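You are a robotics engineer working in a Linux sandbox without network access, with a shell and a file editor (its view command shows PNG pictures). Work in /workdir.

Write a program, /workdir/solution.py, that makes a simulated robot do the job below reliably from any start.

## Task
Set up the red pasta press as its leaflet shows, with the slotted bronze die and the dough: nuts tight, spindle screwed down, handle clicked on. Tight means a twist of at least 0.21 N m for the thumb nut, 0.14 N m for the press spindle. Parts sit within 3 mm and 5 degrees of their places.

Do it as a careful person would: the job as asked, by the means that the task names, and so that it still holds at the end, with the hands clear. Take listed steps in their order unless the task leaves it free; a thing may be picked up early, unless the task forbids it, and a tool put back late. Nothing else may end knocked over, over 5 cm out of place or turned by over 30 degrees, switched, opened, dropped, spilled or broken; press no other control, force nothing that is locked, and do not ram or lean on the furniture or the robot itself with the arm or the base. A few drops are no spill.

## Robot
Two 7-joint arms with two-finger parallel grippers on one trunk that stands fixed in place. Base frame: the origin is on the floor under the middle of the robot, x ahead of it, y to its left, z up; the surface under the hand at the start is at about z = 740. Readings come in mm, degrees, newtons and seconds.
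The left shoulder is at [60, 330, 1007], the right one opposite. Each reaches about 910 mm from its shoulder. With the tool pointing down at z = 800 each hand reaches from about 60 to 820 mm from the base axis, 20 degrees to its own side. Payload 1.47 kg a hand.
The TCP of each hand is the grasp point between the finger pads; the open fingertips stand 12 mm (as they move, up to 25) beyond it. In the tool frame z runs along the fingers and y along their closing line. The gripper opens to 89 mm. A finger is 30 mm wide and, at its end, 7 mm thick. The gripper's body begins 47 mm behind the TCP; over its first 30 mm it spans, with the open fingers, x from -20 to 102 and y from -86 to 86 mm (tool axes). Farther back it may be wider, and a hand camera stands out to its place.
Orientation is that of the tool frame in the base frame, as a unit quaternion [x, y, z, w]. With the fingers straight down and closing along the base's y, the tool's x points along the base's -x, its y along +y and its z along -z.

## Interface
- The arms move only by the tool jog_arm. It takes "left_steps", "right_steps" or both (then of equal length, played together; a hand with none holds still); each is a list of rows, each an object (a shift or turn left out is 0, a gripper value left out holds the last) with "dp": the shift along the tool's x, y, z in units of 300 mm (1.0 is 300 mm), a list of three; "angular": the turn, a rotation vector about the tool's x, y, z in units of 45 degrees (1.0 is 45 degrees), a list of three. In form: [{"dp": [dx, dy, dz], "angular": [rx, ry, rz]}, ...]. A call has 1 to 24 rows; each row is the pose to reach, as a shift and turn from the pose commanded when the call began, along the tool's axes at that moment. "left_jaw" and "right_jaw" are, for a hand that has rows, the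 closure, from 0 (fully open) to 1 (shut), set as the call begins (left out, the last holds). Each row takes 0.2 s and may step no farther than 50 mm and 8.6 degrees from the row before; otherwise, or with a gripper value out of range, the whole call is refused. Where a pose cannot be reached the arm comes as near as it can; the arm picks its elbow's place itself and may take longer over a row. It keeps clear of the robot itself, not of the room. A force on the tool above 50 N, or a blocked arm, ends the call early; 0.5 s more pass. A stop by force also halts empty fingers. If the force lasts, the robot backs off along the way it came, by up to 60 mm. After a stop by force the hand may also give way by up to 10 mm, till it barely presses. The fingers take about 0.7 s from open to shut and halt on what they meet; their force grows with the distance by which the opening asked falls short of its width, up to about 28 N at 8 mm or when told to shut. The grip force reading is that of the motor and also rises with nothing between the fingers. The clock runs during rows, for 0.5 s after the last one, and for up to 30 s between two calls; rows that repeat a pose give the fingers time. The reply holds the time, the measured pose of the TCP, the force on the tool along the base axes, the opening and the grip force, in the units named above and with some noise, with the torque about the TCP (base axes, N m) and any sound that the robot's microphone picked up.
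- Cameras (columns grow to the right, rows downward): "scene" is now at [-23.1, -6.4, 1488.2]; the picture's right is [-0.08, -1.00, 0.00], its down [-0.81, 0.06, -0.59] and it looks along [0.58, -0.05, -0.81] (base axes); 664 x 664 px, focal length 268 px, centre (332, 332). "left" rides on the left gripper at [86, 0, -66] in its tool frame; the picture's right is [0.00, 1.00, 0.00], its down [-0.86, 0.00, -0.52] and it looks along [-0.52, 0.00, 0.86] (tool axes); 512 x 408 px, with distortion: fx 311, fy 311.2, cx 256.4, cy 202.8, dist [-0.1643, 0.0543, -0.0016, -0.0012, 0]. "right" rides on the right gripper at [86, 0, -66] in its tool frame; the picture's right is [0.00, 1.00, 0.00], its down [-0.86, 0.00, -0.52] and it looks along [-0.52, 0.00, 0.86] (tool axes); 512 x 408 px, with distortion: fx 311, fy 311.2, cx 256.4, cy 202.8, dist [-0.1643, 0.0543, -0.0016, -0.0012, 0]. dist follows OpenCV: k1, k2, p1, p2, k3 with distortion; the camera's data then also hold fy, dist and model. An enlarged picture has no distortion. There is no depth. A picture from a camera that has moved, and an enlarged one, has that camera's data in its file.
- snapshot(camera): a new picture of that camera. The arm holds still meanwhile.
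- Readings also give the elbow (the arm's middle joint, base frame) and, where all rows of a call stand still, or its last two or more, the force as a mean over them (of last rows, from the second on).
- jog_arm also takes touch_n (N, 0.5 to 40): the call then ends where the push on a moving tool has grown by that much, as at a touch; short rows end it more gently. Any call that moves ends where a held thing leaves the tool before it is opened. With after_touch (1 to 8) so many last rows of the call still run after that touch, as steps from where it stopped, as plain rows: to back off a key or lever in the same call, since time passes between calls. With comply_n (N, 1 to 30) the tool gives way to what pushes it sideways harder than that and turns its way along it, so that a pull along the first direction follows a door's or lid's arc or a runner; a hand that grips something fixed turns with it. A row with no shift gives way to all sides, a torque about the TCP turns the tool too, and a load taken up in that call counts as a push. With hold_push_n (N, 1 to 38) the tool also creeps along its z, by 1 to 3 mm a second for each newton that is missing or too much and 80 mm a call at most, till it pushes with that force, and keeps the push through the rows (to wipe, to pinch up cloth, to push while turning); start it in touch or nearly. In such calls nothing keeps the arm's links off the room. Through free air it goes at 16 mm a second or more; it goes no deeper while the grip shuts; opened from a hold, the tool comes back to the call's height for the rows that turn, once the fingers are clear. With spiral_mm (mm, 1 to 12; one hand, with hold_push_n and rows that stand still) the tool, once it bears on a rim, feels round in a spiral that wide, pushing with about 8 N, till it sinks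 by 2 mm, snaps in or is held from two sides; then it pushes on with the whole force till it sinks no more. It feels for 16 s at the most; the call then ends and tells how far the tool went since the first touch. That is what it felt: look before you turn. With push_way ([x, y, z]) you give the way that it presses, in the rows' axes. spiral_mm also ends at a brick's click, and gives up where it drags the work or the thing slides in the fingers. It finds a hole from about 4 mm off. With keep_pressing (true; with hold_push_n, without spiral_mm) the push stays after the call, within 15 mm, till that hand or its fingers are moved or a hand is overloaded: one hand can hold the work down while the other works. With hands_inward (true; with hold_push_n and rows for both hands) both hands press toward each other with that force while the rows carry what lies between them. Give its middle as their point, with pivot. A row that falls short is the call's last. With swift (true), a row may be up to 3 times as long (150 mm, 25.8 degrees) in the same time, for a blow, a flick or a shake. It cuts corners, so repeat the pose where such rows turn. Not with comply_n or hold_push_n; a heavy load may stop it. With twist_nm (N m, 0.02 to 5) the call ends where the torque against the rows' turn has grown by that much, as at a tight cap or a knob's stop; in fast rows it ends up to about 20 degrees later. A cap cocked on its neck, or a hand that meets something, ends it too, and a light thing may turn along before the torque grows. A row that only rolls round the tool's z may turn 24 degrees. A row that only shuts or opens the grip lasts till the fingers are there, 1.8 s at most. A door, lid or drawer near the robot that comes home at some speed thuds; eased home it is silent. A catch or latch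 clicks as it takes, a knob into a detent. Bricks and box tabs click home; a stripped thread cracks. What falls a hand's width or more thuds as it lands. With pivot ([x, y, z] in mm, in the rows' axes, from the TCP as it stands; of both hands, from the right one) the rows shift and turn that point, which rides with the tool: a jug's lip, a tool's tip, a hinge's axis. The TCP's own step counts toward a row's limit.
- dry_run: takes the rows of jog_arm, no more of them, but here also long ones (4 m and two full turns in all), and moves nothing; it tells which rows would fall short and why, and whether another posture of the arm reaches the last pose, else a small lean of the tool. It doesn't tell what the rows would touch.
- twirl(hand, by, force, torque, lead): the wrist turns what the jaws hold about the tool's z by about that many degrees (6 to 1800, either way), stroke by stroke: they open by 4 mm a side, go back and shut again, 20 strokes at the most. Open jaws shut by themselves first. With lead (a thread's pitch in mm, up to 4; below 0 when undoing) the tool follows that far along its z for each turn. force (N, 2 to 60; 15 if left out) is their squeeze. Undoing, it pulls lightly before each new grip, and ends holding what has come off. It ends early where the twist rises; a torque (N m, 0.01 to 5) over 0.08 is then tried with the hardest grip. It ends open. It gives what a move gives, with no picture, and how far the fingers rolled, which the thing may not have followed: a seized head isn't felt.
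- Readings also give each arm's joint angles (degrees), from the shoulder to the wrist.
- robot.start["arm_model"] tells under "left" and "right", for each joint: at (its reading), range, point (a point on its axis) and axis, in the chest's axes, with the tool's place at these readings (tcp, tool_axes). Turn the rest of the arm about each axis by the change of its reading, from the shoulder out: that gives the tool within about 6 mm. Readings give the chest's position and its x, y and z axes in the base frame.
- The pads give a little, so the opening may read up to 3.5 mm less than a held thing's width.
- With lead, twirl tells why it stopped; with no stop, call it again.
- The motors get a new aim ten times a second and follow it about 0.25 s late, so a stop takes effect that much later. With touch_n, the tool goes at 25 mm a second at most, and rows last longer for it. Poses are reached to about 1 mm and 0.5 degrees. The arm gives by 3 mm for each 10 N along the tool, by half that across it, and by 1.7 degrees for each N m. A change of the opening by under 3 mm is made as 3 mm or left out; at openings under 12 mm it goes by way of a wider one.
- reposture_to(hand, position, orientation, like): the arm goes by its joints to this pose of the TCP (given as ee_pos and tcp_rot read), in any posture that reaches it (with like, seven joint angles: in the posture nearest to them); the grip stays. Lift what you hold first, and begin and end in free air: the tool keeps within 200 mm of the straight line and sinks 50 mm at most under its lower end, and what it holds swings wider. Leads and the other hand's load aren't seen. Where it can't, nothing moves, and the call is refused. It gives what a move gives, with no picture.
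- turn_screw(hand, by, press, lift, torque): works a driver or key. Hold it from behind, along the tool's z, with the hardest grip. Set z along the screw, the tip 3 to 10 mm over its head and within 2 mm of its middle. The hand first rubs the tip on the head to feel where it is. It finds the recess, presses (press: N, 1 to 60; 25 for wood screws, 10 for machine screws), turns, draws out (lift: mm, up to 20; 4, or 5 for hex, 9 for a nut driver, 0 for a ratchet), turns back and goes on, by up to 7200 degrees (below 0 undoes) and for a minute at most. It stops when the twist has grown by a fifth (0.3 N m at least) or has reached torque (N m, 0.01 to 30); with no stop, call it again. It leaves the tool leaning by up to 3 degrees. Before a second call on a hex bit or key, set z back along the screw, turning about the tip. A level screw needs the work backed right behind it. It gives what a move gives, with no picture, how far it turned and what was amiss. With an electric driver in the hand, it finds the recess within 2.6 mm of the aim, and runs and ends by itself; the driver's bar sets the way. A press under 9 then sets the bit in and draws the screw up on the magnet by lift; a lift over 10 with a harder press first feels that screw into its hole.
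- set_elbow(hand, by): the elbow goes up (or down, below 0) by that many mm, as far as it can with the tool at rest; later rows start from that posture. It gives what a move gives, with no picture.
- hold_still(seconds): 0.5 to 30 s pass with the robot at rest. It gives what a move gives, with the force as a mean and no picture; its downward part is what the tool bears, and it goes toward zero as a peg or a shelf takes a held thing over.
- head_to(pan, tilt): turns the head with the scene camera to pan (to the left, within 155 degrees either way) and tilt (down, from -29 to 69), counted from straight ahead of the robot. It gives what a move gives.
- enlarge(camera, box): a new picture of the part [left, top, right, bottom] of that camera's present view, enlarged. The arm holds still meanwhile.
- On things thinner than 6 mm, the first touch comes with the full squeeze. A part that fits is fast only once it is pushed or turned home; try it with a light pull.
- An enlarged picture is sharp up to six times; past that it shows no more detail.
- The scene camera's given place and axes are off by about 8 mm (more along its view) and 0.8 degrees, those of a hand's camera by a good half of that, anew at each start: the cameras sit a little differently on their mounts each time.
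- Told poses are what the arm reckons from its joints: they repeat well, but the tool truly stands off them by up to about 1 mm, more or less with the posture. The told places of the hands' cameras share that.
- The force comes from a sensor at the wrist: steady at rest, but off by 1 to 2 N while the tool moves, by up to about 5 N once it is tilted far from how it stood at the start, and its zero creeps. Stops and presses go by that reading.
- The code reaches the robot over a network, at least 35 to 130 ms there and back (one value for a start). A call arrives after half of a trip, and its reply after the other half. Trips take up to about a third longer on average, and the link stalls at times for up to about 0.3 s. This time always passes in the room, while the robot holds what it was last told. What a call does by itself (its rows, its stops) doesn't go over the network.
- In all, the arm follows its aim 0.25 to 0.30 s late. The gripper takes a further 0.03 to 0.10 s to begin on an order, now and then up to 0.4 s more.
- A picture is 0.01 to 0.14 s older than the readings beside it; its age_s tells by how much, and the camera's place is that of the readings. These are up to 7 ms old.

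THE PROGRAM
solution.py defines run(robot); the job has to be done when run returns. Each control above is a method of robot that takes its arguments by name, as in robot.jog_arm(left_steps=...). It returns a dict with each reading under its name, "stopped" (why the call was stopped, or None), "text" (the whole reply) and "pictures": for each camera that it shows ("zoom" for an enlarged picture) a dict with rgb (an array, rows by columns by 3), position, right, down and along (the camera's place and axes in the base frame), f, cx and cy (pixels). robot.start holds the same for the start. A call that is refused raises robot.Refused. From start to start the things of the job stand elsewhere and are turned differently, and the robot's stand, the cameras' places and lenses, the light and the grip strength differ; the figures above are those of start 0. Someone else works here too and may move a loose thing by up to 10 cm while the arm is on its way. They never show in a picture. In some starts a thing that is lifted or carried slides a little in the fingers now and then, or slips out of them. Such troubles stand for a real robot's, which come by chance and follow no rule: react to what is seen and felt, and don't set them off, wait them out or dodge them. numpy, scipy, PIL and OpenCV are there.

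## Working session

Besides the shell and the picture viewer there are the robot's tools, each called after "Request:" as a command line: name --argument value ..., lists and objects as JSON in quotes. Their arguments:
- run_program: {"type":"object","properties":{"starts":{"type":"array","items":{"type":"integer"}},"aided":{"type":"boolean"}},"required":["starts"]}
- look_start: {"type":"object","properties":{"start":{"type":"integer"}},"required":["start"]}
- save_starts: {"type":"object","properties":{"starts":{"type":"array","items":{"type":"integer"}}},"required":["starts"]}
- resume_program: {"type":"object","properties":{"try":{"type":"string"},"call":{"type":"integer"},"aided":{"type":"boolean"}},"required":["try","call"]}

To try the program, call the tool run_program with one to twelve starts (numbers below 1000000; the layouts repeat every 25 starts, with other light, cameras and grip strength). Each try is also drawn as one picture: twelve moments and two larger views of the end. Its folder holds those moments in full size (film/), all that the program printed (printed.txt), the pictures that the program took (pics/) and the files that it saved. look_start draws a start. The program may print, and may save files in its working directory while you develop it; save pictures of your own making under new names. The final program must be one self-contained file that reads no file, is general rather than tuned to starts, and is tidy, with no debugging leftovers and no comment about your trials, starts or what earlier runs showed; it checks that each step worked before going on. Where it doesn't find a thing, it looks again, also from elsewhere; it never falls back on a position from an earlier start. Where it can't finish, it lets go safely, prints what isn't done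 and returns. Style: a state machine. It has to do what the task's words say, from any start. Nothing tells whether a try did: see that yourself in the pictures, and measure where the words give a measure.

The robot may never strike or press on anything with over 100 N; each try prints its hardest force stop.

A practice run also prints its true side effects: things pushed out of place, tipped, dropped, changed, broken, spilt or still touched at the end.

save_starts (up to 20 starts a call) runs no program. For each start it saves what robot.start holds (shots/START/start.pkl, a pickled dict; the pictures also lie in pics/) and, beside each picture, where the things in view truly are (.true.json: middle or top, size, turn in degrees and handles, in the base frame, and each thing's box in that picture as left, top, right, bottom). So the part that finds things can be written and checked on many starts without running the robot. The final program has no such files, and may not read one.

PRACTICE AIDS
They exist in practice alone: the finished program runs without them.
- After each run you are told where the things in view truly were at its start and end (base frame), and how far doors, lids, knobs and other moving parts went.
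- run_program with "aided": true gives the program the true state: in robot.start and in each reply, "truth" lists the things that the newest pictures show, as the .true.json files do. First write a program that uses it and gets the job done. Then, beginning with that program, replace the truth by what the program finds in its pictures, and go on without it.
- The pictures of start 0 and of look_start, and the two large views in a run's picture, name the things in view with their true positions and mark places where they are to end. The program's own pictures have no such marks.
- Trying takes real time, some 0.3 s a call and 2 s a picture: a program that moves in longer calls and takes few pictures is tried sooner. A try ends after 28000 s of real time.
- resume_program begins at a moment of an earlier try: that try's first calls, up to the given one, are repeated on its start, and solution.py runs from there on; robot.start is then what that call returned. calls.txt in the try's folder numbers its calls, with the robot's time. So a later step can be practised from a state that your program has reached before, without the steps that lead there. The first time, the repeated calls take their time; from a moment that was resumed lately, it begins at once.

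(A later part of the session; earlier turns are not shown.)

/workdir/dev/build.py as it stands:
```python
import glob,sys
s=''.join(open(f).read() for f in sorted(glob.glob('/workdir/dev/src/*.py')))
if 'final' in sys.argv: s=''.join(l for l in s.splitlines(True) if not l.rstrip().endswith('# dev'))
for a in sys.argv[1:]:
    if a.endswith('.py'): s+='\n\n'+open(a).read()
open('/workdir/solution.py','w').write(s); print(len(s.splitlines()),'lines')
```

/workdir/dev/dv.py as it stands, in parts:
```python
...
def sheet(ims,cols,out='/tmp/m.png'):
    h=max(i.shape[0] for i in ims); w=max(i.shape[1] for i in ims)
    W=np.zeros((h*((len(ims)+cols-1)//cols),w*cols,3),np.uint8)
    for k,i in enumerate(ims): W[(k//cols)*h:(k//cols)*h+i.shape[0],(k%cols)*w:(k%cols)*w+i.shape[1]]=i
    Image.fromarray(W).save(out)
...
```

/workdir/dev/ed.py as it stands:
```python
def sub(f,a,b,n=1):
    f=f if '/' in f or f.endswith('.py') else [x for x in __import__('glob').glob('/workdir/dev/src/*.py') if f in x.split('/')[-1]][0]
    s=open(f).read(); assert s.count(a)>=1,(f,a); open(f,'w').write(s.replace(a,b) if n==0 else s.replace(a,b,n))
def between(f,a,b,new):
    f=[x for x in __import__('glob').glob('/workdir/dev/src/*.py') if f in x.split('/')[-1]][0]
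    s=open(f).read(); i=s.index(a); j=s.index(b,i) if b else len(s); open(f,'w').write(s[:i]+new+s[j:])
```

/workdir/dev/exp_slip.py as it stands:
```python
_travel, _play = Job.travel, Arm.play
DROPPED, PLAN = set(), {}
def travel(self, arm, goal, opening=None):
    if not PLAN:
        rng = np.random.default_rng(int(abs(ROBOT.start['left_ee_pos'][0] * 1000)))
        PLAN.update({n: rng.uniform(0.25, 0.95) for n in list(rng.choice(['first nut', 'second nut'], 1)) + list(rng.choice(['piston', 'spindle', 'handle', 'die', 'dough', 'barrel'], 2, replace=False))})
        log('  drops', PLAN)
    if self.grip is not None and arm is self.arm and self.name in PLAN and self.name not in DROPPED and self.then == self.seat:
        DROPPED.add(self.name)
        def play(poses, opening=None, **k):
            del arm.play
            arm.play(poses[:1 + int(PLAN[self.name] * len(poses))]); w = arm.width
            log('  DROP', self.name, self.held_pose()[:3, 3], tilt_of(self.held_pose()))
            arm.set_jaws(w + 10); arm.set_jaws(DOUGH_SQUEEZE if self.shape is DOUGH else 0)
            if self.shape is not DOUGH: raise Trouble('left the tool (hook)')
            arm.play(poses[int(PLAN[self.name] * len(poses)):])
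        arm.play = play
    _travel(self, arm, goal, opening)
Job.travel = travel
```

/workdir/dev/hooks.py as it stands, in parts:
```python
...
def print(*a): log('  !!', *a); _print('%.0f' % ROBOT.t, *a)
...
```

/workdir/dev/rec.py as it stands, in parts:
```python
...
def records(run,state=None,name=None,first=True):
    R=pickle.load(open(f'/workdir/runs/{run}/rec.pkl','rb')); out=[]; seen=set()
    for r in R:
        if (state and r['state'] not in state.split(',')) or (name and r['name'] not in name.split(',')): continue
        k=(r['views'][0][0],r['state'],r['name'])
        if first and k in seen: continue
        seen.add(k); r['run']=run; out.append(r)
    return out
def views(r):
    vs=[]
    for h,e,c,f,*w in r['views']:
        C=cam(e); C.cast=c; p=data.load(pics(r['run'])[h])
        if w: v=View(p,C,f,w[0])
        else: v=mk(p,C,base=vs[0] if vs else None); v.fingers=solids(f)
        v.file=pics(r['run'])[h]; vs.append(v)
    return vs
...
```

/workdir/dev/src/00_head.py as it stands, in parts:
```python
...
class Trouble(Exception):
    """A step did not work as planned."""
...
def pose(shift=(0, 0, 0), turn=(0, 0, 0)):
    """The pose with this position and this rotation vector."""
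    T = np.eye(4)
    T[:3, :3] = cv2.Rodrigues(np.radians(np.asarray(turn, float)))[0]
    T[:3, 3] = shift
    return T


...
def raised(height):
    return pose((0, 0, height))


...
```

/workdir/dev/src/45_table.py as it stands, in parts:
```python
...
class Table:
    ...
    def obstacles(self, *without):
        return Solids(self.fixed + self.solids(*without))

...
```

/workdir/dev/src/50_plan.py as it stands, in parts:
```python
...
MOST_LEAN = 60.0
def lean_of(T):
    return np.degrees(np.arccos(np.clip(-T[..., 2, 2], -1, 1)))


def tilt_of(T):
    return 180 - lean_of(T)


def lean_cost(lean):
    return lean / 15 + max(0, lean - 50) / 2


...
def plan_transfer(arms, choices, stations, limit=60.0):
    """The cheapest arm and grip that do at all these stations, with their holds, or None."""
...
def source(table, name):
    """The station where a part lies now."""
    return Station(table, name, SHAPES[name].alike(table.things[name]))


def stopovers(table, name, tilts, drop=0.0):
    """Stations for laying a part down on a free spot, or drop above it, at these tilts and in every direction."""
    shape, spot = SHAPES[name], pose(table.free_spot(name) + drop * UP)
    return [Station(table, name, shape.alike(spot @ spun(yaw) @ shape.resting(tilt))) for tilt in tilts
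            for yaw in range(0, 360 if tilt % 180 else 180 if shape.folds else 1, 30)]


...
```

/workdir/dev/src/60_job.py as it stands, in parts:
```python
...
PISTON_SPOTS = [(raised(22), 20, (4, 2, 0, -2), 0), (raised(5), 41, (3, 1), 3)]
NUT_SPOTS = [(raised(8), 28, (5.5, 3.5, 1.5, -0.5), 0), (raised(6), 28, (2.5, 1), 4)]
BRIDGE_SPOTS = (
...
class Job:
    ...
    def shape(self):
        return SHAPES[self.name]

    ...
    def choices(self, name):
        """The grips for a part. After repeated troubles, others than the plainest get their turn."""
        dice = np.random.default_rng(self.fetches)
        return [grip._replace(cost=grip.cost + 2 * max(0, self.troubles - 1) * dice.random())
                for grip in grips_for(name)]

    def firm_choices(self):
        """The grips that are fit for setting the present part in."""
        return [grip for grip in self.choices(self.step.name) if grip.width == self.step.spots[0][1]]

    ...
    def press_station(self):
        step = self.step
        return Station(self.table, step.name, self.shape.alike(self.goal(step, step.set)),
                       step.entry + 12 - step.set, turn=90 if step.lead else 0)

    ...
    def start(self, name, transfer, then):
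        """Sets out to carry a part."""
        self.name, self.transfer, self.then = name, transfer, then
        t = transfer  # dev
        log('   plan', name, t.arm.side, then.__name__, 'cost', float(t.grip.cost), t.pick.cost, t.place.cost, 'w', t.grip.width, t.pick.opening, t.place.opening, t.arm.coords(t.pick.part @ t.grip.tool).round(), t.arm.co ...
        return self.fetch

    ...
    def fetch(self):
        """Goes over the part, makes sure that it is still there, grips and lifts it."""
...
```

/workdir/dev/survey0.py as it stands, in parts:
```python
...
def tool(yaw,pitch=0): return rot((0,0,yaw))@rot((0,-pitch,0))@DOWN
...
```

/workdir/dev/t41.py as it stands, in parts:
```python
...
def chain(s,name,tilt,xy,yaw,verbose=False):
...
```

```bash
cd /workdir/dev; export OMP_NUM_THREADS=1; cp src/60_job.py /tmp/60_job_before.py; cp src/50_plan.py /tmp/50_plan_before.py; PYTHONPATH=. python3 - <<'E'
from ed import *
between('job',"        choices, here, press = self.choices(name), source(table, name), self.press_station()","    def fetch(self):",'''        choices, here = self.choices(name), source(table, name)
        # Where it can go from a station: the end, the grips for it, the cost of what is then left, the next state.
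        ends = [(self.press_station(), self.firm_choices(), 0, self.seat)]
        ends += [(stop, choices, 8 + tilt / 10 + drop, self.put_down)
                 for tilt in sorted(shape.rests + shape.teeters) if tilt < here.tilt - 30
                 for drop in (0, 6) for stop in stopovers(table, name, [tilt], drop)]

        def way_on(station, limit):
            way = None
            for end, grips_there, left, then in ends:
                if then == self.seat or end.tilt < station.tilt - 30:
                    transfer = plan_transfer(self.arms, grips_there, [station, end], limit - left)
                    if transfer:
                        way, limit = (transfer, then), transfer.cost + left
            return way, limit

        best, limit = way_on(here, 63.0)
        limit -= 3
        for stop in stopovers(table, name, [tilt for tilt in shape.rests if tilt < here.tilt + 35]):
            onward, cost = way_on(stop, limit)
            first = onward and plan_transfer(self.arms, choices, [here, stop], limit - cost)
            if first:
                best, limit = (first, self.put_down), first.cost + cost
        if not best:
            raise Trouble('no hand can get at it')
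        return self.start(name, *best)

''')
between('plan',"        self.obstacles = table.obstacles(name)","    def best(self, arm, grip):",'''        self.obstacles, self.tilt = table.obstacles(name), tilt_of(self.poses[0])
        self.leans, self.known = {}, {}

    def least_cost(self, grip):
        key = grip.tool.tobytes()
        if key not in self.leans:
            self.leans[key] = lean_of(self.poses @ grip.tool).min()
        return lean_cost(self.leans[key]) if self.leans[key] < MOST_LEAN else np.inf

''')
E
python3 t41.py die barrel dough piston bridge first_nut spindle handle; python3 - <<'E'
import sys; sys.path.insert(0,'/workdir/dev')
from t41 import *
for yaw in (7,50,97,140):
    t0=time.time(); print(yaw,chain(12,'second nut',90,(544,-67),yaw),round(time.time()-t0))
E
```

```text
die 90 6 [507. -22.] ['25(c5 l20/45)', 'seat 2'] 10s
die 90 3 [ 574. -188.] ['25(c7 l36/30)', 'seat 2'] 12s
die 90 3 [477. -90.] ['25(c5 l20/45)', 'seat 2'] 9s
barrel 94.3 2 [493. 153.] ['94(c1 l6/6)', 'seat 10'] 4s
barrel 94.3 7 [563. 116.] ['0(c9 l50/45)', 'seat 0'] 2s
barrel 94.3 7 [611. 131.] ['0(c9 l50/45)', 'seat 0'] 2s
barrel 180 11 [555. 176.] ['94(c9 l55/31)', '94(c1 l6/6)', '0(c7 l49/45)', 'seat 0'] 8s
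barrel 180 5 [652. 172.] ['94(c10 l40/46)', 'seat 12'] 7s
barrel 180 11 [438. 147.] ['94(c10 l40/46)', '94(c1 l6/6)', '0(c7 l49/45)', 'seat 0'] 9s
dough 90 3 [525. -23.] ['0(c6 l45/45)', 'seat 0'] 2s
dough 90 7 [584. 153.] ['0(c8 l45/45)', 'seat 0'] 2s
dough 90 1 [477. -81.] ['20(c5 l20/50)', 'seat 0'] 3s
piston 123 7 [ 557. -111.] ['123(c4 l2/2)', '40(c9 l39/45)', 'seat 0'] 7s
piston 123 1 [562. 130.] ['40(c12 l42/45)', 'seat 0'] 3s
piston 123 9 [532. -76.] ['123(c5 l25/2)', '40(c9 l38/45)', 'seat 0'] 10s
piston 180 9 [425.   7.] ['123(c7 l40/17)', '40(c10 l39/46)', 'seat 0'] 7s
piston 180 6 [500. 114.] ['123(c7 l40/17)', '40(c9 l38/45)', 'seat 0'] 5s
piston 180 9 [ 673. -193.] ['123(c8 l40/17)', '40(c10 l39/46)', 'seat 0'] 8s
bridge 90 5 [ 554. -146.] ['50(c6 l0/40)', 'seat 0'] 3s
bridge 90 4 [577. -37.] ['50(c6 l0/40)', 'seat 4'] 6s
bridge 90 7 [661. 108.] ['50(c6 l0/40)', 'seat 0'] 3s
first nut 90 0 [568.  57.] ['90(c2 l14/10)', 'seat 7'] 15s
first nut 90 1 [ 433. -127.] ['seat 7'] 2s
first nut 90 8 [546. 202.] ['90(c1 l5/5)', 'seat 7'] 4s
first nut 180 4 [ 426. -150.] ['^98(c13 l40/42)', '90(c1 l5/5)', 'seat 7'] 25s
first nut 180 12 [446.  52.] ['98(c17 l55/27)', '90(c1 l5/5)', 'seat 7'] 32s
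first nut 180 5 [ 426. -166.] ['^98(c13 l40/42)', '90(c1 l5/5)', 'seat 7'] 28s
spindle 81 5 [426. 147.] ['81(c2 l11/4)', 'seat 7'] 7s
spindle 81 1 [457. -38.] ['seat 7'] 0s
spindle 81 11 [446.  65.] ['81(c1 l4/4)', 'seat 7'] 3s
handle 90 6 [429. 139.] ['22(c9 l20/48)', 'seat 1'] 2s
handle 90 5 [608.  91.] ['22(c9 l20/48)', 'seat 1'] 2s
handle 90 11 [ 427. -172.] ['22(c9 l20/48)', 'seat 1'] 2s
handle 180 8 [ 438. -130.] ['105(c15 l40/35)', '22(c9 l20/48)', 'seat 1'] 9s
handle 180 7 [581. 206.] ['105(c11 l40/35)', '22(c9 l20/48)', 'seat 1'] 8s
handle 180 12 [436. -38.] ['105(c10 l40/35)', '22(c9 l20/48)', 'seat 1'] 7s
7 ['FAIL'] 21
50 ['FAIL'] 22
97 ['seat 11'] 3
140 ['FAIL'] 23
```

```bash
cd /workdir/dev; export OMP_NUM_THREADS=1; python3 t14.py 0 1 2 3 4 5 6 7 8 9 10 11 12 2>&1 | cut -c1-200
```

```text
== start 0
   plan spindle left put_down cost 0.0 0.96 0.34 w 28 44 44 [481.0, -188.0, 770.0, -4.0, -1.0, 109.0] [459.0, -15.0, 769.0, -3.0, -2.0, 120.0]
   plan spindle left seat cost 1.25 2.45 3.0 w 28 44 44 [465.0, -26.0, 771.0, 31.0, 18.0, 120.0] [627.0, 47.0, 997.0, -22.0, -39.0, 150.0]
   20s survey clearance 48
== start 1
   plan spindle left put_down cost 4.0 0.74 0.72 w 14 30 30 [711.0, 52.0, 791.0, 6.0, -3.0, 205.0] [350.0, 135.0, 792.0, -5.0, 9.0, 150.0]
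   plan spindle right put_down cost 0.0 0.27 0.33 w 28 44 44 [341.0, 135.0, 769.0, -3.0, 2.0, 240.0] [433.0, -9.0, 769.0, -3.0, 2.0, 240.0]
   plan spindle left seat cost 1.25 2.55 3.0 w 28 44 44 [427.0, -20.0, 771.0, 31.0, -18.0, 60.0] [627.0, 47.0, 997.0, -23.0, -39.0, 150.0]
   69s survey clearance 49
== start 2
   plan spindle right put_down cost 0.0 0.3 0.32 w 28 44 44 [472.0, 41.0, 770.0, -3.0, 3.0, 221.0] [417.0, -3.0, 769.0, -3.0, 2.0, 240.0]
   plan spindle left seat cost 1.25 2.55 3.0 w 28 44 44 [411.0, -14.0, 771.0, 31.0, -18.0, 60.0] [628.0, 98.0, 997.0, -23.0, -39.0, 150.0]
   plan handle right put_down cost 0.0 0.22 0.04 w 26 42 42 [690.0, -87.0, 795.0, -0.0, 0.0, 269.0] [426.0, 12.0, 769.0, -0.0, 0.0, 210.0]
   7s survey clearance 48
== start 3
   plan bridge left seat cost 4.31 3.58 1.27 w 28 44 44 [732.0, 159.0, 770.0, -15.0, 3.0, 77.0] [640.0, 137.0, 945.0, -15.0, -0.0, 90.0]
   plan spindle left seat cost 1.25 2.61 3.0 w 28 44 44 [525.0, -176.0, 771.0, 22.0, -28.0, 39.0] [628.0, 98.0, 997.0, -22.0, -39.0, 150.0]
   plan handle right put_down cost 0.0 0.78 0.58 w 26 42 42 [726.0, -71.0, 795.0, 8.0, 0.0, 270.0] [448.0, -1.0, 769.0, 4.0, -7.0, 210.0]
   9s survey clearance 48
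== start 4
   plan die left seat cost 0.5 0.9 4.3 w 50 66 66 [676.0, 182.0, 771.0, 6.0, -5.0, 50.0] [691.0, -7.0, 845.0, -8.0, -0.0, 270.0]
   plan bridge right seat cost 1.0 1.14 1.92 w 28 44 44 [495.0, -66.0, 770.0, 1.0, -15.0, 184.0] [691.0, -16.0, 945.0, 15.0, 0.0, 270.0]
   plan spindle left put_down cost 0.0 0.44 0.3 w 28 44 44 [511.0, -171.0, 770.0, -4.0, -0.0, 93.0] [465.0, -9.0, 769.0, -2.0, -3.0, 150.0]
   plan spindle left seat cost 1.25 2.43 3.0 w 28 44 44 [476.0, -15.0, 771.0, 18.0, 31.0, 150.0] [677.0, -7.0, 997.0, -8.0, -44.0, 170.0]
   plan handle right seat cost 1.5 1.96 2.17 w 26 42 42 [734.0, -207.0, 799.0, 24.0, -5.0, 258.0] [691.0, -19.0, 1010.0, 25.0, 0.0, 270.0]
   16s survey clearance 52
== start 5
   plan spindle right put_down cost 2.12 1.52 0.76 w 28 44 44 [717.0, -33.0, 777.0, 22.0, -0.0, 206.0] [352.0, 76.0, 778.0, 10.0, -5.0, 240.0]
   plan spindle right put_down cost 0.0 0.28 0.33 w 28 44 44 [355.0, 81.0, 769.0, -3.0, 2.0, 240.0] [441.0, -15.0, 769.0, -3.0, 2.0, 240.0]
   plan spindle left seat cost 1.25 2.56 3.0 w 28 44 44 [435.0, -26.0, 771.0, 31.0, -18.0, 60.0] [627.0, -54.0, 997.0, -15.0, -42.0, 160.0]
   35s survey clearance 49
== start 6
   plan die left seat cost 0.5 1.01 4.11 w 50 66 66 [719.0, 46.0, 771.0, 1.0, -8.0, 10.0] [640.0, 37.0, 845.0, 8.0, 0.0, 90.0]
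   plan spindle left put_down cost 0.0 0.43 0.33 w 28 44 44 [364.0, 33.0, 770.0, 0.0, 4.0, 178.0] [441.0, 15.0, 769.0, 3.0, 2.0, 120.0]
   plan spindle right seat cost 1.25 2.56 3.0 w 28 44 44 [435.0, 26.0, 771.0, -31.0, -18.0, 300.0] [631.0, 29.0, 997.0, 35.0, -29.0, 230.0]
   14s survey clearance 49
== start 7
   plan spindle right seat cost 1.25 2.37 3.0 w 28 44 44 [459.0, -226.0, 771.0, -7.0, 35.0, 191.0] [627.0, -64.0, 997.0, 15.0, -42.0, 200.0]
   5s survey clearance 49
== start 8
   plan spindle left put_down cost 3.0 0.74 0.62 w 14 30 30 [723.0, 71.0, 787.0, -10.0, 0.0, 191.0] [444.0, -12.0, 786.0, -7.0, 6.0, 150.0]
   plan spindle left seat cost 1.25 2.56 3.0 w 28 44 44 [435.0, -26.0, 771.0, 31.0, -18.0, 60.0] [626.0, 48.0, 997.0, -22.0, -39.0, 150.0]
   35s survey clearance 48
== start 9
   plan spindle left seat cost 2.12 3.14 7.83 w 28 35 44 [521.0, -183.0, 775.0, -2.0, -31.0, 136.0] [637.0, 59.0, 996.0, -54.0, -10.0, 280.0]
   10s survey clearance 49
== start 10
   plan spindle right put_down cost 0.75 0.98 0.34 w 28 44 44 [556.0, 42.0, 773.0, -3.0, -10.0, 229.0] [459.0, 15.0, 772.0, 3.0, -2.0, 240.0]
   plan spindle right seat cost 1.25 2.45 3.0 w 28 44 44 [465.0, 26.0, 771.0, -31.0, 18.0, 240.0] [631.0, 29.0, 997.0, 35.0, -29.0, 230.0]
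   13s survey clearance 49
== start 11
   plan spindle left seat cost 2.12 2.62 3.0 w 28 44 44 [369.0, -4.0, 774.0, 33.0, -16.0, 48.0] [626.0, 48.0, 999.0, -22.0, -39.0, 150.0]
   3s survey clearance 49
== start 12
   plan spindle right seat cost 1.25 2.67 3.0 w 28 44 44 [529.0, 160.0, 771.0, 1.0, -35.0, 361.0] [632.0, 29.0, 997.0, 35.0, -29.0, 230.0]
   9s survey clearance 49
```

```bash
cd /workdir/dev; export OMP_NUM_THREADS=1; PYTHONPATH=. python3 - <<'E'
from ed import *
sub('job',"NUT_SPOTS = [(raised(8), 28, (5.5, 3.5, 1.5, -0.5), 0), (raised(6), 28, (2.5, 1), 4)]","""NUT_SPOTS = [(raised(8), 28, (5.5, 3.5, 1.5, -0.5), 0), (raised(6), 28, (2.5, 1), 4),
             (pose((0, 0, 7.5), (90, 0, 0)), 15, (5, 1), 5)]""")
E
python3 - <<'E'
import sys; sys.path.insert(0,'/workdir/dev')
from t41 import *
for yaw in (7,50,97,140,187,277):
    t0=time.time(); print(yaw,chain(12,'second nut',90,(544,-67),yaw),round(time.time()-t0))
E
python3 build.py hooks.py exp_slip.py
```

```text
7 ['90(c10 l0/0)', 'seat 7'] 22
50 ['FAIL'] 20
97 ['seat 11'] 3
140 ['FAIL'] 21
187 ['90(c9 l0/0)', 'seat 7'] 19
277 ['90(c6 l5/5)', 'seat 7'] 16
1903 lines
```

Request:
run_program --starts '[75,77,79,80,82,85]'

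```text
start 75: the program ran to its end; ended at 2365 s after 1132 calls; force stops 0; side effects: none; picture: runs/034_start75/film.png
truly, at the start (base frame, mm): slotted bronze die middle [590.0, 172.0, 749.0], turned 7.0 degrees; press barrel middle [673.0, 192.0, 777.0], turned -169.0 degrees; pasta dough middle [717.0, 64.0, 765.0], turned -72.0 degrees; press piston middle [477.0, 146.0, 754.0], turned 152.0 degrees; press bridge middle [377.0, -6.0, 747.0], turned 24.0 degrees; thumb nut middle [566.0, -137.0, 773.0], turned 100.0 degrees; thumb nut middle [577.0, -196.0, 773.0], turned 100.0 degrees; press spindle middle [476.0, -170.0, 752.0], turned -179.0 degrees; press handle middle [709.0, -141.0, 781.0], turned -80.0 degrees; four-hole die middle [495.0, 230.0, 749.0], turned -90.0 degrees; smoked duck chunk middle [499.0, 324.0, 762.0], turned 87.0 degrees; smoked duck chunk middle [573.0, 324.0, 762.0], turned 77.0 degrees; smoked duck chunk middle [536.0, 376.0, 762.0], turned -103.0 degrees
truly, at the end (base frame, mm): 
123 die: left the tool (hook)
355 piston: left the tool (hook)
421 piston: no hand can get at it
604 bridge: stopped in row 9 (left hand): the held thing left the tool; the commanded pose is now the measured one
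889 bridge: the fingers did not shut on it
1069 first nut: left the tool (hook)
1773 second nut: it does not go in
2249 second nut: it does not go in
2254 second nut: stopped in row 12 (right hand): the held thing left the tool; the commanded pose is now the measured one
2358 second nut: stopped in row 10 (right hand): the held thing left the tool; the commanded pose is now the measured one
2365 Not done: second nut, spindle, handle

start 77: the program ran to its end; ended at 2096 s after 1114 calls; force stops 0; side effects: none; picture: runs/034_start77/film.png
truly, at the start (base frame, mm): slotted bronze die middle [590.0, 261.0, 749.0], turned 119.0 degrees; press barrel middle [710.0, 255.0, 777.0], turned -84.0 degrees; pasta dough middle [458.0, -141.0, 765.0], turned 155.0 degrees; press piston middle [558.0, 67.0, 754.0], turned 86.0 degrees; press bridge middle [432.0, 214.0, 747.0], turned -89.0 degrees; thumb nut middle [551.0, -56.0, 773.0], turned 89.0 degrees; thumb nut middle [549.0, -116.0, 773.0], turned 89.0 degrees; press spindle middle [484.0, 54.0, 752.0], turned 88.0 degrees; press handle middle [690.0, -89.0, 781.0], turned -91.0 degrees
truly, at the end (base frame, mm): 
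160 barrel: left the tool (hook)
452 first nut: left the tool (hook)
1140 second nut: it does not go in
1453 second nut: it does not go in
1761 second nut: it does not go in
2068 second nut: it does not go in
2096 Not done: second nut, spindle, handle

start 79: the program ran to its end; ended at 1864 s after 870 calls; force stops 0; side effects: none; picture: runs/034_start79/film.png
truly, at the start (base frame, mm): slotted bronze die middle [678.0, 184.0, 749.0], turned -78.0 degrees; press barrel middle [754.0, 184.0, 777.0], turned -94.0 degrees; pasta dough middle [571.0, 113.0, 765.0], turned -114.0 degrees; press piston middle [563.0, 18.0, 754.0], turned 116.0 degrees; press bridge middle [500.0, -66.0, 747.0], turned -176.0 degrees; thumb nut middle [604.0, -140.0, 773.0], turned 78.0 degrees; thumb nut middle [591.0, -198.0, 773.0], turned 78.0 degrees; press spindle middle [509.0, -152.0, 752.0], turned 136.0 degrees; press handle middle [734.0, -199.0, 781.0], turned -102.0 degrees; smoked duck chunk middle [549.0, 274.0, 762.0], turned 87.0 degrees; four-hole die middle [545.0, 180.0, 749.0], turned -90.0 degrees; smoked duck chunk middle [586.0, 326.0, 762.0], turned -103.0 degrees; smoked duck chunk middle [623.0, 274.0, 762.0], turned 77.0 degrees
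truly, at the end (base frame, mm): press barrel middle [691.0, -11.0, 860.0], turned 144.0 degrees; press piston middle [691.0, -11.0, 896.0], turned 110.0 degrees; press bridge middle [689.0, -9.0, 922.0], turned -90.0 degrees; thumb nut middle [451.0, 0.0, 747.0], turned 35.0 degrees; thumb nut middle [591.0, -199.0, 773.0], turned 78.0 degrees; press spindle middle [509.0, -152.0, 752.0], turned 135.0 degrees; press handle middle [734.0, -199.0, 781.0], turned -102.0 degrees
184 die: left the tool (hook)
339 barrel: it is not where it was
467 barrel: left the tool (hook)
995 first nut: left the tool (hook)
1116 first nut: the fingers met something on the way in
1520 first nut: it does not go in
1837 first nut: it does not go in
1864 Not done: first nut, second nut, spindle, handle

start 80: the program ran to its end; ended at 2053 s after 877 calls; force stops 0; side effects: none; picture: runs/034_start80/film.png
truly, at the start (base frame, mm): slotted bronze die middle [387.0, -38.0, 749.0], turned -27.0 degrees; press barrel middle [709.0, 76.0, 777.0], turned -27.0 degrees; pasta dough middle [573.0, 97.0, 765.0], turned 24.0 degrees; press piston middle [493.0, -299.0, 754.0], turned -5.0 degrees; press bridge middle [512.0, -63.0, 747.0], turned -66.0 degrees; thumb nut middle [581.0, -214.0, 773.0], turned 78.0 degrees; thumb nut middle [568.0, -272.0, 773.0], turned 78.0 degrees; press spindle middle [734.0, -15.0, 752.0], turned -14.0 degrees; press handle middle [712.0, -273.0, 781.0], turned -102.0 degrees
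truly, at the end (base frame, mm): press barrel middle [641.0, -59.0, 859.0], turned -58.0 degrees; press piston middle [642.0, -59.0, 896.0], turned 14.0 degrees; press bridge middle [639.0, -59.0, 922.0], turned -90.0 degrees; thumb nut middle [640.0, -5.0, 936.0], turned 36.0 degrees; thumb nut middle [640.0, -115.0, 936.0], turned 23.0 degrees; press spindle middle [639.0, -59.0, 948.0], turned 174.0 degrees; press handle middle [639.0, -59.0, 990.0], turned -90.0 degrees; small enamel pan middle [610.0, 450.0, 762.0], turned -90.0 degrees
192 die: left the tool (hook)
297 die: it is not where it was
541 dough: it does not seem to sit right
683 dough: it does not seem to sit right
1174 second nut: stopped in row 6 (right hand): the held thing left the tool; the commanded pose is now the measured one
1882 handle: left the tool (hook)
2053 The press is set up.

start 82: the program ran to its end; ended at 2480 s after 1020 calls; force stops 0; side effects: pp handle was dropped, not set down; pp barrel was dropped, not set down; pp nut1 was dropped, not set down; picture: runs/034_start82/film.png
truly, at the start (base frame, mm): slotted bronze die middle [577.0, 155.0, 749.0], turned -86.0 degrees; press barrel middle [626.0, 54.0, 777.0], turned 144.0 degrees; pasta dough middle [708.0, 109.0, 765.0], turned 153.0 degrees; press piston middle [499.0, -168.0, 754.0], turned 110.0 degrees; press bridge middle [435.0, -61.0, 747.0], turned 20.0 degrees; thumb nut middle [585.0, -190.0, 773.0], turned 90.0 degrees; thumb nut middle [585.0, -250.0, 773.0], turned 90.0 degrees; press spindle middle [429.0, -233.0, 752.0], turned -170.0 degrees; press handle middle [725.0, -220.0, 781.0], turned -90.0 degrees; four-hole die middle [495.0, 130.0, 749.0], turned -90.0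 degrees; smoked duck chunk middle [499.0, 224.0, 762.0], turned 87.0 degrees; smoked duck chunk middle [573.0, 224.0, 762.0], turned 77.0 degrees; smoked duck chunk middle [536.0, 276.0, 762.0], turned -103.0 degrees
truly, at the end (base frame, mm): press barrel middle [641.0, -59.0, 859.0], turned -114.0 degrees; press piston middle [642.0, -59.0, 896.0], turned 109.0 degrees; press bridge middle [640.0, -59.0, 922.0], turned 90.0 degrees; thumb nut middle [640.0, -5.0, 936.0], turned 46.0 degrees; thumb nut middle [640.0, -115.0, 936.0], turned 164.0 degrees; press spindle middle [640.0, -59.0, 948.0], turned -154.0 degrees; press handle middle [786.0, -149.0, 787.0], turned 8.0 degrees; small enamel pan middle [610.0, 450.0, 762.0], turned -90.0 degrees
104 die: it is not where it was
214 die: stopped in row 5 (left hand): the held thing left the tool; the commanded pose is now the measured one
379 barrel: left the tool (hook)
492 barrel: stopped in row 10 (left hand): the held thing left the tool; the commanded pose is now the measured one
1241 second nut: left the tool (hook)
1358 second nut: stopped in row 14 (right hand): the held thing left the tool; the commanded pose is now the measured one
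2135 handle: left the tool (hook)
2202 handle: no hand can get at it
2376 handle: the arm fell short
2443 handle: no hand can get at it
2480 Not done: handle

start 85: the program ran to its end; ended at 1787 s after 767 calls; force stops 0; side effects: none; picture: runs/034_start85/film.png
truly, at the start (base frame, mm): slotted bronze die middle [572.0, 182.0, 749.0], turned 131.0 degrees; press barrel middle [681.0, 173.0, 777.0], turned 74.0 degrees; pasta dough middle [416.0, 158.0, 765.0], turned -87.0 degrees; press piston middle [355.0, -76.0, 754.0], turned 79.0 degrees; press bridge middle [454.0, 2.0, 747.0], turned -55.0 degrees; thumb nut middle [535.0, -114.0, 773.0], turned 93.0 degrees; thumb nut middle [538.0, -174.0, 773.0], turned 93.0 degrees; press spindle middle [547.0, 27.0, 752.0], turned -173.0 degrees; press handle middle [677.0, -137.0, 781.0], turned -87.0 degrees; press parts block middle [607.0, -141.0, 758.0], turned -87.0 degrees
truly, at the end (base frame, mm): press barrel middle [641.0, 40.0, 859.0], turned 32.0 degrees; press piston middle [641.0, 40.0, 896.0], turned 98.0 degrees; press bridge middle [640.0, 39.0, 922.0], turned -90.0 degrees; thumb nut middle [640.0, 95.0, 936.0], turned 42.0 degrees; thumb nut middle [640.0, -15.0, 936.0], turned -109.0 degrees; press spindle middle [640.0, 39.0, 948.0], turned 177.0 degrees; press handle middle [640.0, 39.0, 990.0], turned -89.0 degrees; smoked duck chunk middle [536.0, 376.0, 762.0], turned -103.0 degrees; small enamel pan middle [610.0, 550.0, 762.0], turned -90.0 degrees; smoked duck chunk middle [499.0, 324.0, 762.0], turned 87.0 degrees
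117 die: left the tool (hook)
331 dough: it has slipped out of the fingers
860 second nut: left the tool (hook)
1083 second nut: stopped in row 7 (right hand): the held thing left the tool; the commanded pose is now the measured one
1787 The press is set up.
```

```bash
cd /workdir/runs; for s in 77 79; do echo == $s; grep -v "stroke" 034_start$s/log.txt | cut -c1-200 | awk '/DROP first nut/{p=1} p{print}' | grep -v "found [^fs]\|found spare\|found spin\|pull\|carry\|untwist" | head -75; done
```

```text
== 77
  DROP first nut [576.7, -35.59, 978.0] 0.26
  !! first nut: left the tool (hook)
451.7 recover first nut  [call 216]
452.9 survey first nut  [call 217]
  in press 0.0 [1.57, 3.75, 7.47] [-0.01, -0.07, 1.0]
  found first nut 0.3 [550.29, -55.24, 773.5] [0.0, 0.0, 1.0] 0.3 [0.05, 0.3, 0.11]
  found second nut 0.15 [563.36, -11.13, 747.5] [0.0, -0.0, 1.0] 0.15 [0.07, 0.11, 0.07, 0.04]
515.3 make_room first nut  [call 250]
515.3 choose first nut  [call 250]
   plan first nut left seat cost 0.0 0.0 0.0 w 28 44 44 [550.0, -55.0, 793.0, -0.0, 0.0, 140.0] [640.0, 146.0, 964.0, 0.0, 0.0, 100.0]
515.3 fetch first nut  [call 250]
   look 0.43 [0.02, -0.4, -0.0] [-0.0, -0.0, 0.0]
   rival 0.15 180.0
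   grasp 0.56 w 27.5 28.2 [-0.4, 0.4, 0.4]
564.7 seat first nut  [call 259]
   in hand 0.39 0.39 [-0.21, 0.07, 0.0] [-0.0, -0.58, 0.0] w 27.5 [0.2, -0.2, 0.2]
   seat (0, 0) [0.23, -0.32]
   touch -0.1 [-0.3, 0.5, 0.6]
592.1 fasten first nut  [call 275]
592.1 screw first nut  [call 275]
   screw left 0.0 0.0 300 [640.0, 146.0, 956.0, -0.0, -0.0, 310.0]
   grasp 0.64 w 27.5 27.5 [0.9, -2.3, 0.6]
   tighten 10.5 0.01 [-0.05, 0.17, 0.27, 0.26, 0.37] heard: thud
839.7 check first nut  [call 367]
   check 0.38 [0.43, -0.93, 0.0] 0.0
839.7 choose first nut  [call 369]
   plan second nut left seat cost 0.0 1.19 0.0 w 28 44 44 [563.0, -11.0, 767.0, 0.0, 0.0, 91.0] [640.0, 36.0, 964.0, 0.0, 0.0, 90.0]
839.7 fetch second nut  [call 369]
   look 0.31 [0.39, -2.62, -0.0] [-0.0, -0.0, 0.0]
   rival 0.27 180.0
   grasp 0.54 w 27.5 28.1 [-0.5, 1.0, 1.0]
860.2 seat second nut  [call 378]
   in hand 0.13 0.23 [-2.54, 0.43, 4.28] [-0.02, -0.99, -0.0] w 27.5 [-0.1, 0.6, 0.3]
865.9 rethink second nut  [call 382]
865.9 seat second nut  [call 382]
   in hand 0.23 0.23 [-0.43, -0.3, -0.0] [-0.03, -0.17, -0.0] w 27.5 [-0.4, 0.1, 0.3]
   seat (0, 0) [0.31, 0.12]
   touch -7.72 [0.2, 0.3, 0.1]
   in hand 0.24 0.24 [-0.21, 0.05, -0.0] [-0.02, -0.99, -0.0] w 27.2 [-0.1, 0.7, 0.4]
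   seat (1.2, 0) [0.32, 0.18]
   touch -7.76 [0.0, -0.1, -0.1]
   in hand 0.23 0.23 [0.16, 0.24, -0.0] [-0.03, -0.37, -0.0] w 27.2 [-0.3, 0.7, 0.1]
   seat (-1.2, 0) [0.21, 0.01]
   touch -1.18 [0.2, 0.9, 0.0]
   in hand 0.23 0.23 [-0.13, 0.09, -0.0] [-0.02, -0.56, -0.0] w 27.2 [0.1, 0.7, 0.3]
   seat (0, 1.2) [0.05, 0.23]
   touch -5.3 [1.2, -0.4, -0.4]
   in hand 0.23 0.23 [-0.15, -0.32, -0.0] [-0.02, -0.47, -0.0] w 27.2 [0.0, 0.6, -0.3]
   seat (0, -1.2) [0.27, 0.14]
   touch -7.62 [0.1, 0.4, 0.5]
   in hand 0.22 0.22 [0.01, 0.02, -0.0] [-0.02, -0.23, -0.0] w 27.2 [-0.2, 0.8, 0.5]
   seat (2.4, 0) [0.37, -0.16]
   touch -0.32 [0.6, -0.1, 0.4]
   in hand 0.22 0.22 [0.28, 0.11, 0.0] [-0.03, 0.05, -0.0] w 27.2 [0.0, 0.7, 0.3]
   seat (-2.4, 0) [0.38, -0.25]
   touch -0.21 [0.0, -0.1, 0.9]
   in hand 0.23 0.23 [-0.33, -0.1, -0.0] [-0.02, -0.35, -0.0] w 27.2 [-0.1, 0.6, 0.1]
   seat (1.5, 1.5) [0.32, 0.07]
   touch -1.14 [0.7, -0.2, 1.0]
   in hand 0.23 0.23 [-0.11, -0.01, -0.0] [-0.01, -0.18, -0.0] w 27.2 [-0.1, 0.8, -0.1]
   seat (-1.5, -1.5) [0.26, -0.07]
   touch -0.24 [0.1, 0.4, 1.2]
   in hand 0.22 0.22 [0.04, -0.01, -0.0] [-0.03, -0.26, -0.0] w 27.2 [-0.2, 0.7, 0.2]
   seat (1.5, -1.5) [0.42, -0.04]
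   touch -0.95 [-0.7, 0.0, 0.5]
   in hand 0.22 0.22 [-0.16, 0.17, -0.0] [-0.03, -0.14, -0.0] w 27.2 [-0.3, 0.9, -0.3]
   seat (-1.5, 1.5) [0.37, -0.06]
   touch -0.26 [0.0, 0.1, 0.7]
  !! second nut: it does not go in
1139.7 recover second nut  [call 545]
1140.9 put_down second nut  [call 546]
   in hand 0.27 0.27 [0.01, -0.23, 0.0] [-0.04, 0.28, -0.0] w 27.2 [0.2, 1.0, -0.5]
1159.7 make_room second nut  [call 556]
1159.7 choose second nut  [call 556]
   plan second nut left seat cost 0.0 0.0 0.0 w 28 44 44 [412.0, -74.0, 767.0, 0.0, 0.0, 130.0] [640.0, 36.0, 964.0, 0.0, 0.0, 90.0]
== 79
  DROP first nut [545.65, 50.83, 978.68] 0.44
  !! first nut: left the tool (hook)
994.7 recover first nut  [call 422]
996.0 survey first nut  [call 423]
  in press 0.0 [-0.72, 8.74, 4.17] [-0.01, 0.05, 1.0]
  found first nut 0.15 [650.71, 221.68, 747.5] [-0.0, -0.0, 1.0] 0.15 [0.08, 0.1]
  found second nut 0.23 [589.36, -199.28, 773.5] [-0.0, -0.0, 1.0] 0.23 [0.03, 0.24]
1069.9 make_room first nut  [call 458]
1069.9 choose first nut  [call 458]
   plan first nut left seat cost 0.5 2.54 0.53 w 28 44 44 [648.0, 222.0, 769.0, -1.0, -8.0, 171.0] [686.0, 45.0, 966.0, -1.0, -8.0, 170.0]
1069.9 fetch first nut  [call 458]
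   look 0.29 [2.59, 1.31, -0.0] [-0.0, 0.0, 0.0]
   rival 0.32 180.0
   bump 641.86 250.65 749.63 5.76 [0.2, -0.1, 0.4] [0.01, 0.01, -0.01] [649.2, 223.4, 774.7]
  !! first nut: the fingers met something on the way in
1116.0 recover first nut  [call 467]
1117.3 survey first nut  [call 468]
  in press 0.0 [-7.13, 7.03, 28.71] [-0.05, 0.04, -1.0]
  found first nut 0.16 [650.74, 222.2, 747.5] [0.0, 0.0, 1.0] 0.16 [0.08, 0.11]
  found second nut 0.26 [589.4, -199.05, 773.5] [0.0, -0.0, 1.0] 0.26 [0.04, 0.26]
1181.7 make_room first nut  [call 500]
1181.7 choose first nut  [call 500]
   plan first nut left seat cost 1.77 2.96 0.53 w 28 44 44 [652.0, 219.0, 769.0, 7.0, 3.0, 291.0] [686.0, 45.0, 966.0, -1.0, -8.0, 170.0]
1181.7 fetch first nut  [call 500]
   look 0.3 [0.84, 1.61, -0.0] [-0.0, -0.0, -0.0]
   rival 0.35 180.0
   grasp 3.35 w 27.1 28.1 [1.4, 0.8, 4.7]
1232.5 seat first nut  [call 509]
   in hand 0.17 0.27 [-4.2, -0.27, 5.56] [0.05, 0.43, 0.01] w 27.1 [0.4, 0.1, -0.5]
1241.2 rethink first nut  [call 513]
1241.2 seat first nut  [call 513]
   in hand 0.28 0.28 [0.16, -0.34, 0.0] [0.04, 0.06, 0.0] w 27.1 [0.6, -0.1, -0.5]
   seat (0, 0) [0.15, -0.35]
   touch -7.47 [-0.5, 0.1, -0.1]
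   in hand 0.28 0.28 [0.01, 0.25, 0.0] [0.06, -0.07, 0.01] w 27.1 [0.5, -0.1, -0.7]
   seat (1.2, 0) [0.27, -0.23]
   touch -8.17 [-0.5, 0.0, 0.2]
   in hand 0.28 0.28 [0.01, -0.09, 0.0] [0.04, 0.14, 0.0] w 27.1 [0.4, -0.3, -0.5]
   seat (-1.2, 0) [0.12, -0.33]
   touch -2.37 [-1.1, 0.6, -0.3]
   in hand 0.28 0.28 [-0.39, -0.07, 0.0] [0.03, -0.43, 0.0] w 27.1 [0.4, 0.1, -0.8]
   seat (0, 1.2) [0.19, -0.04]
   touch -1.22 [0.0, -0.2, 1.1]
   in hand 0.28 0.28 [0.15, 0.06, 0.0] [0.04, -0.21, 0.01] w 27.1 [0.7, -0.3, -1.1]
   seat (0, -1.2) [0.18, 0.01]
   touch -1.9 [-1.0, -0.2, 1.2]
   in hand 0.28 0.28 [-0.06, 0.0, 0.0] [0.02, -0.02, 0.0] w 27.1 [0.3, 0.0, -0.7]
   seat (2.4, 0) [0.14, -0.35]
   touch -2.71 [0.4, 0.1, 0.3]
   in hand 0.28 0.28 [-0.22, -0.05, -0.0] [0.02, -0.15, 0.0] w 27.1 [0.3, -0.2, -0.5]
   seat (-2.4, 0) [-0.02, 0.04]
   touch -1.34 [-0.1, 0.3, 0.8]
   in hand 0.28 0.28 [-0.01, -0.05, -0.0] [0.01, -0.14, 0.0] w 27.1 [0.1, 0.1, -0.5]
   seat (1.5, 1.5) [0.03, -0.17]
   touch -1.14 [-0.4, 0.0, 1.1]
   in hand 0.28 0.28 [-0.28, 0.07, -0.0] [0.04, -0.33, 0.01] w 27.1 [0.0, 0.1, -0.3]
   seat (-1.5, -1.5) [0.06, -0.36]
   touch -1.58 [0.4, 0.3, 0.9]
   in hand 0.29 0.29 [-0.02, -0.04, -0.0] [0.03, -0.4, 0.0] w 27.1 [0.3, 0.2, -0.6]
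   seat (1.5, -1.5) [0.16, -0.07]
   touch -1.58 [0.0, -0.2, 1.3]
   in hand 0.29 0.29 [-0.07, 0.19, -0.0] [0.01, 0.08, 0.0] w 27.1 [0.3, 0.1, -0.6]
   seat (-1.5, 1.5) [0.16, -0.26]
   touch -1.89 [-0.1, -0.2, 1.0]
  !! first nut: it does not go in
1520.4 recover first nut  [call 676]
1521.8 put_down first nut  [call 677]
   in hand 0.29 0.29 [0.27, -0.05, -0.0] [-0.02, -0.34, -0.0] w 27.1 [0.3, 0.2, -0.3]
1541.0 make_room first nut  [call 687]
1541.0 choose first nut  [call 687]
   plan first nut left seat cost 1.67 0.53 0.53 w 28 44 44 [447.0, 2.0, 773.0, -5.0, -6.0, 140.0] [685.0, 45.0, 970.0, -1.0, -8.0, 170.0]
1541.0 fetch first nut  [call 687]
   look 0.28 [2.38, -1.02, -0.0] [0.0, 0.0, 0.0]
   rival 0.28 180.0
   grasp 0.5 w 27.1 28.4 [0.5, 0.2, 0.5]
```

```bash
cd /workdir/dev; export OMP_NUM_THREADS=1; cat > t56.py <<'E'
from rec import *
ims=[]
for run in ('034_start77','034_start79','034_start75'):
    R=records(run,'fetch','first nut,second nut')
    print(run,[(round(r['t']),r['out'][:3,3].round().tolist(),round(tilt_of(r['out']))) for r in R])
    R=[R[0]]+[r for r in R if r['out'][2,3]<760][:2]
    for r in R: ims.append(cv2.resize(views(r)[1].rgb,(380,330)))
    M=records(run,'measure_grip','first nut,second nut')
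    ims.append(cv2.resize(views(M[len(M)//2])[1].rgb,(380,330)))
sheet(ims,4)
E
python3 t56.py
```

```text
034_start77 [(436, [549.0, -115.0, 766.0], 0), (556, [550.0, -56.0, 766.0], 0), (852, [564.0, -14.0, 740.0], 0), (1162, [414.0, -76.0, 740.0], 0), (1475, [414.0, -77.0, 740.0], 0), (1784, [414.0, -76.0, 740.0], 0)]
034_start79 [(569, [602.0, -140.0, 766.0], 0), (978, [420.0, 55.0, 740.0], 0), (1108, [653.0, 223.0, 740.0], 0), (1224, [652.0, 224.0, 740.0], 0), (1544, [452.0, -1.0, 740.0], 0)]
034_start75 [(1053, [565.0, -136.0, 766.0], 0), (1173, [576.0, -195.0, 766.0], 0), (1478, [685.0, -144.0, 766.0], 0), (1796, [450.0, 1.0, 740.0], 0), (2347, [464.0, -7.0, 740.0], 0)]
```

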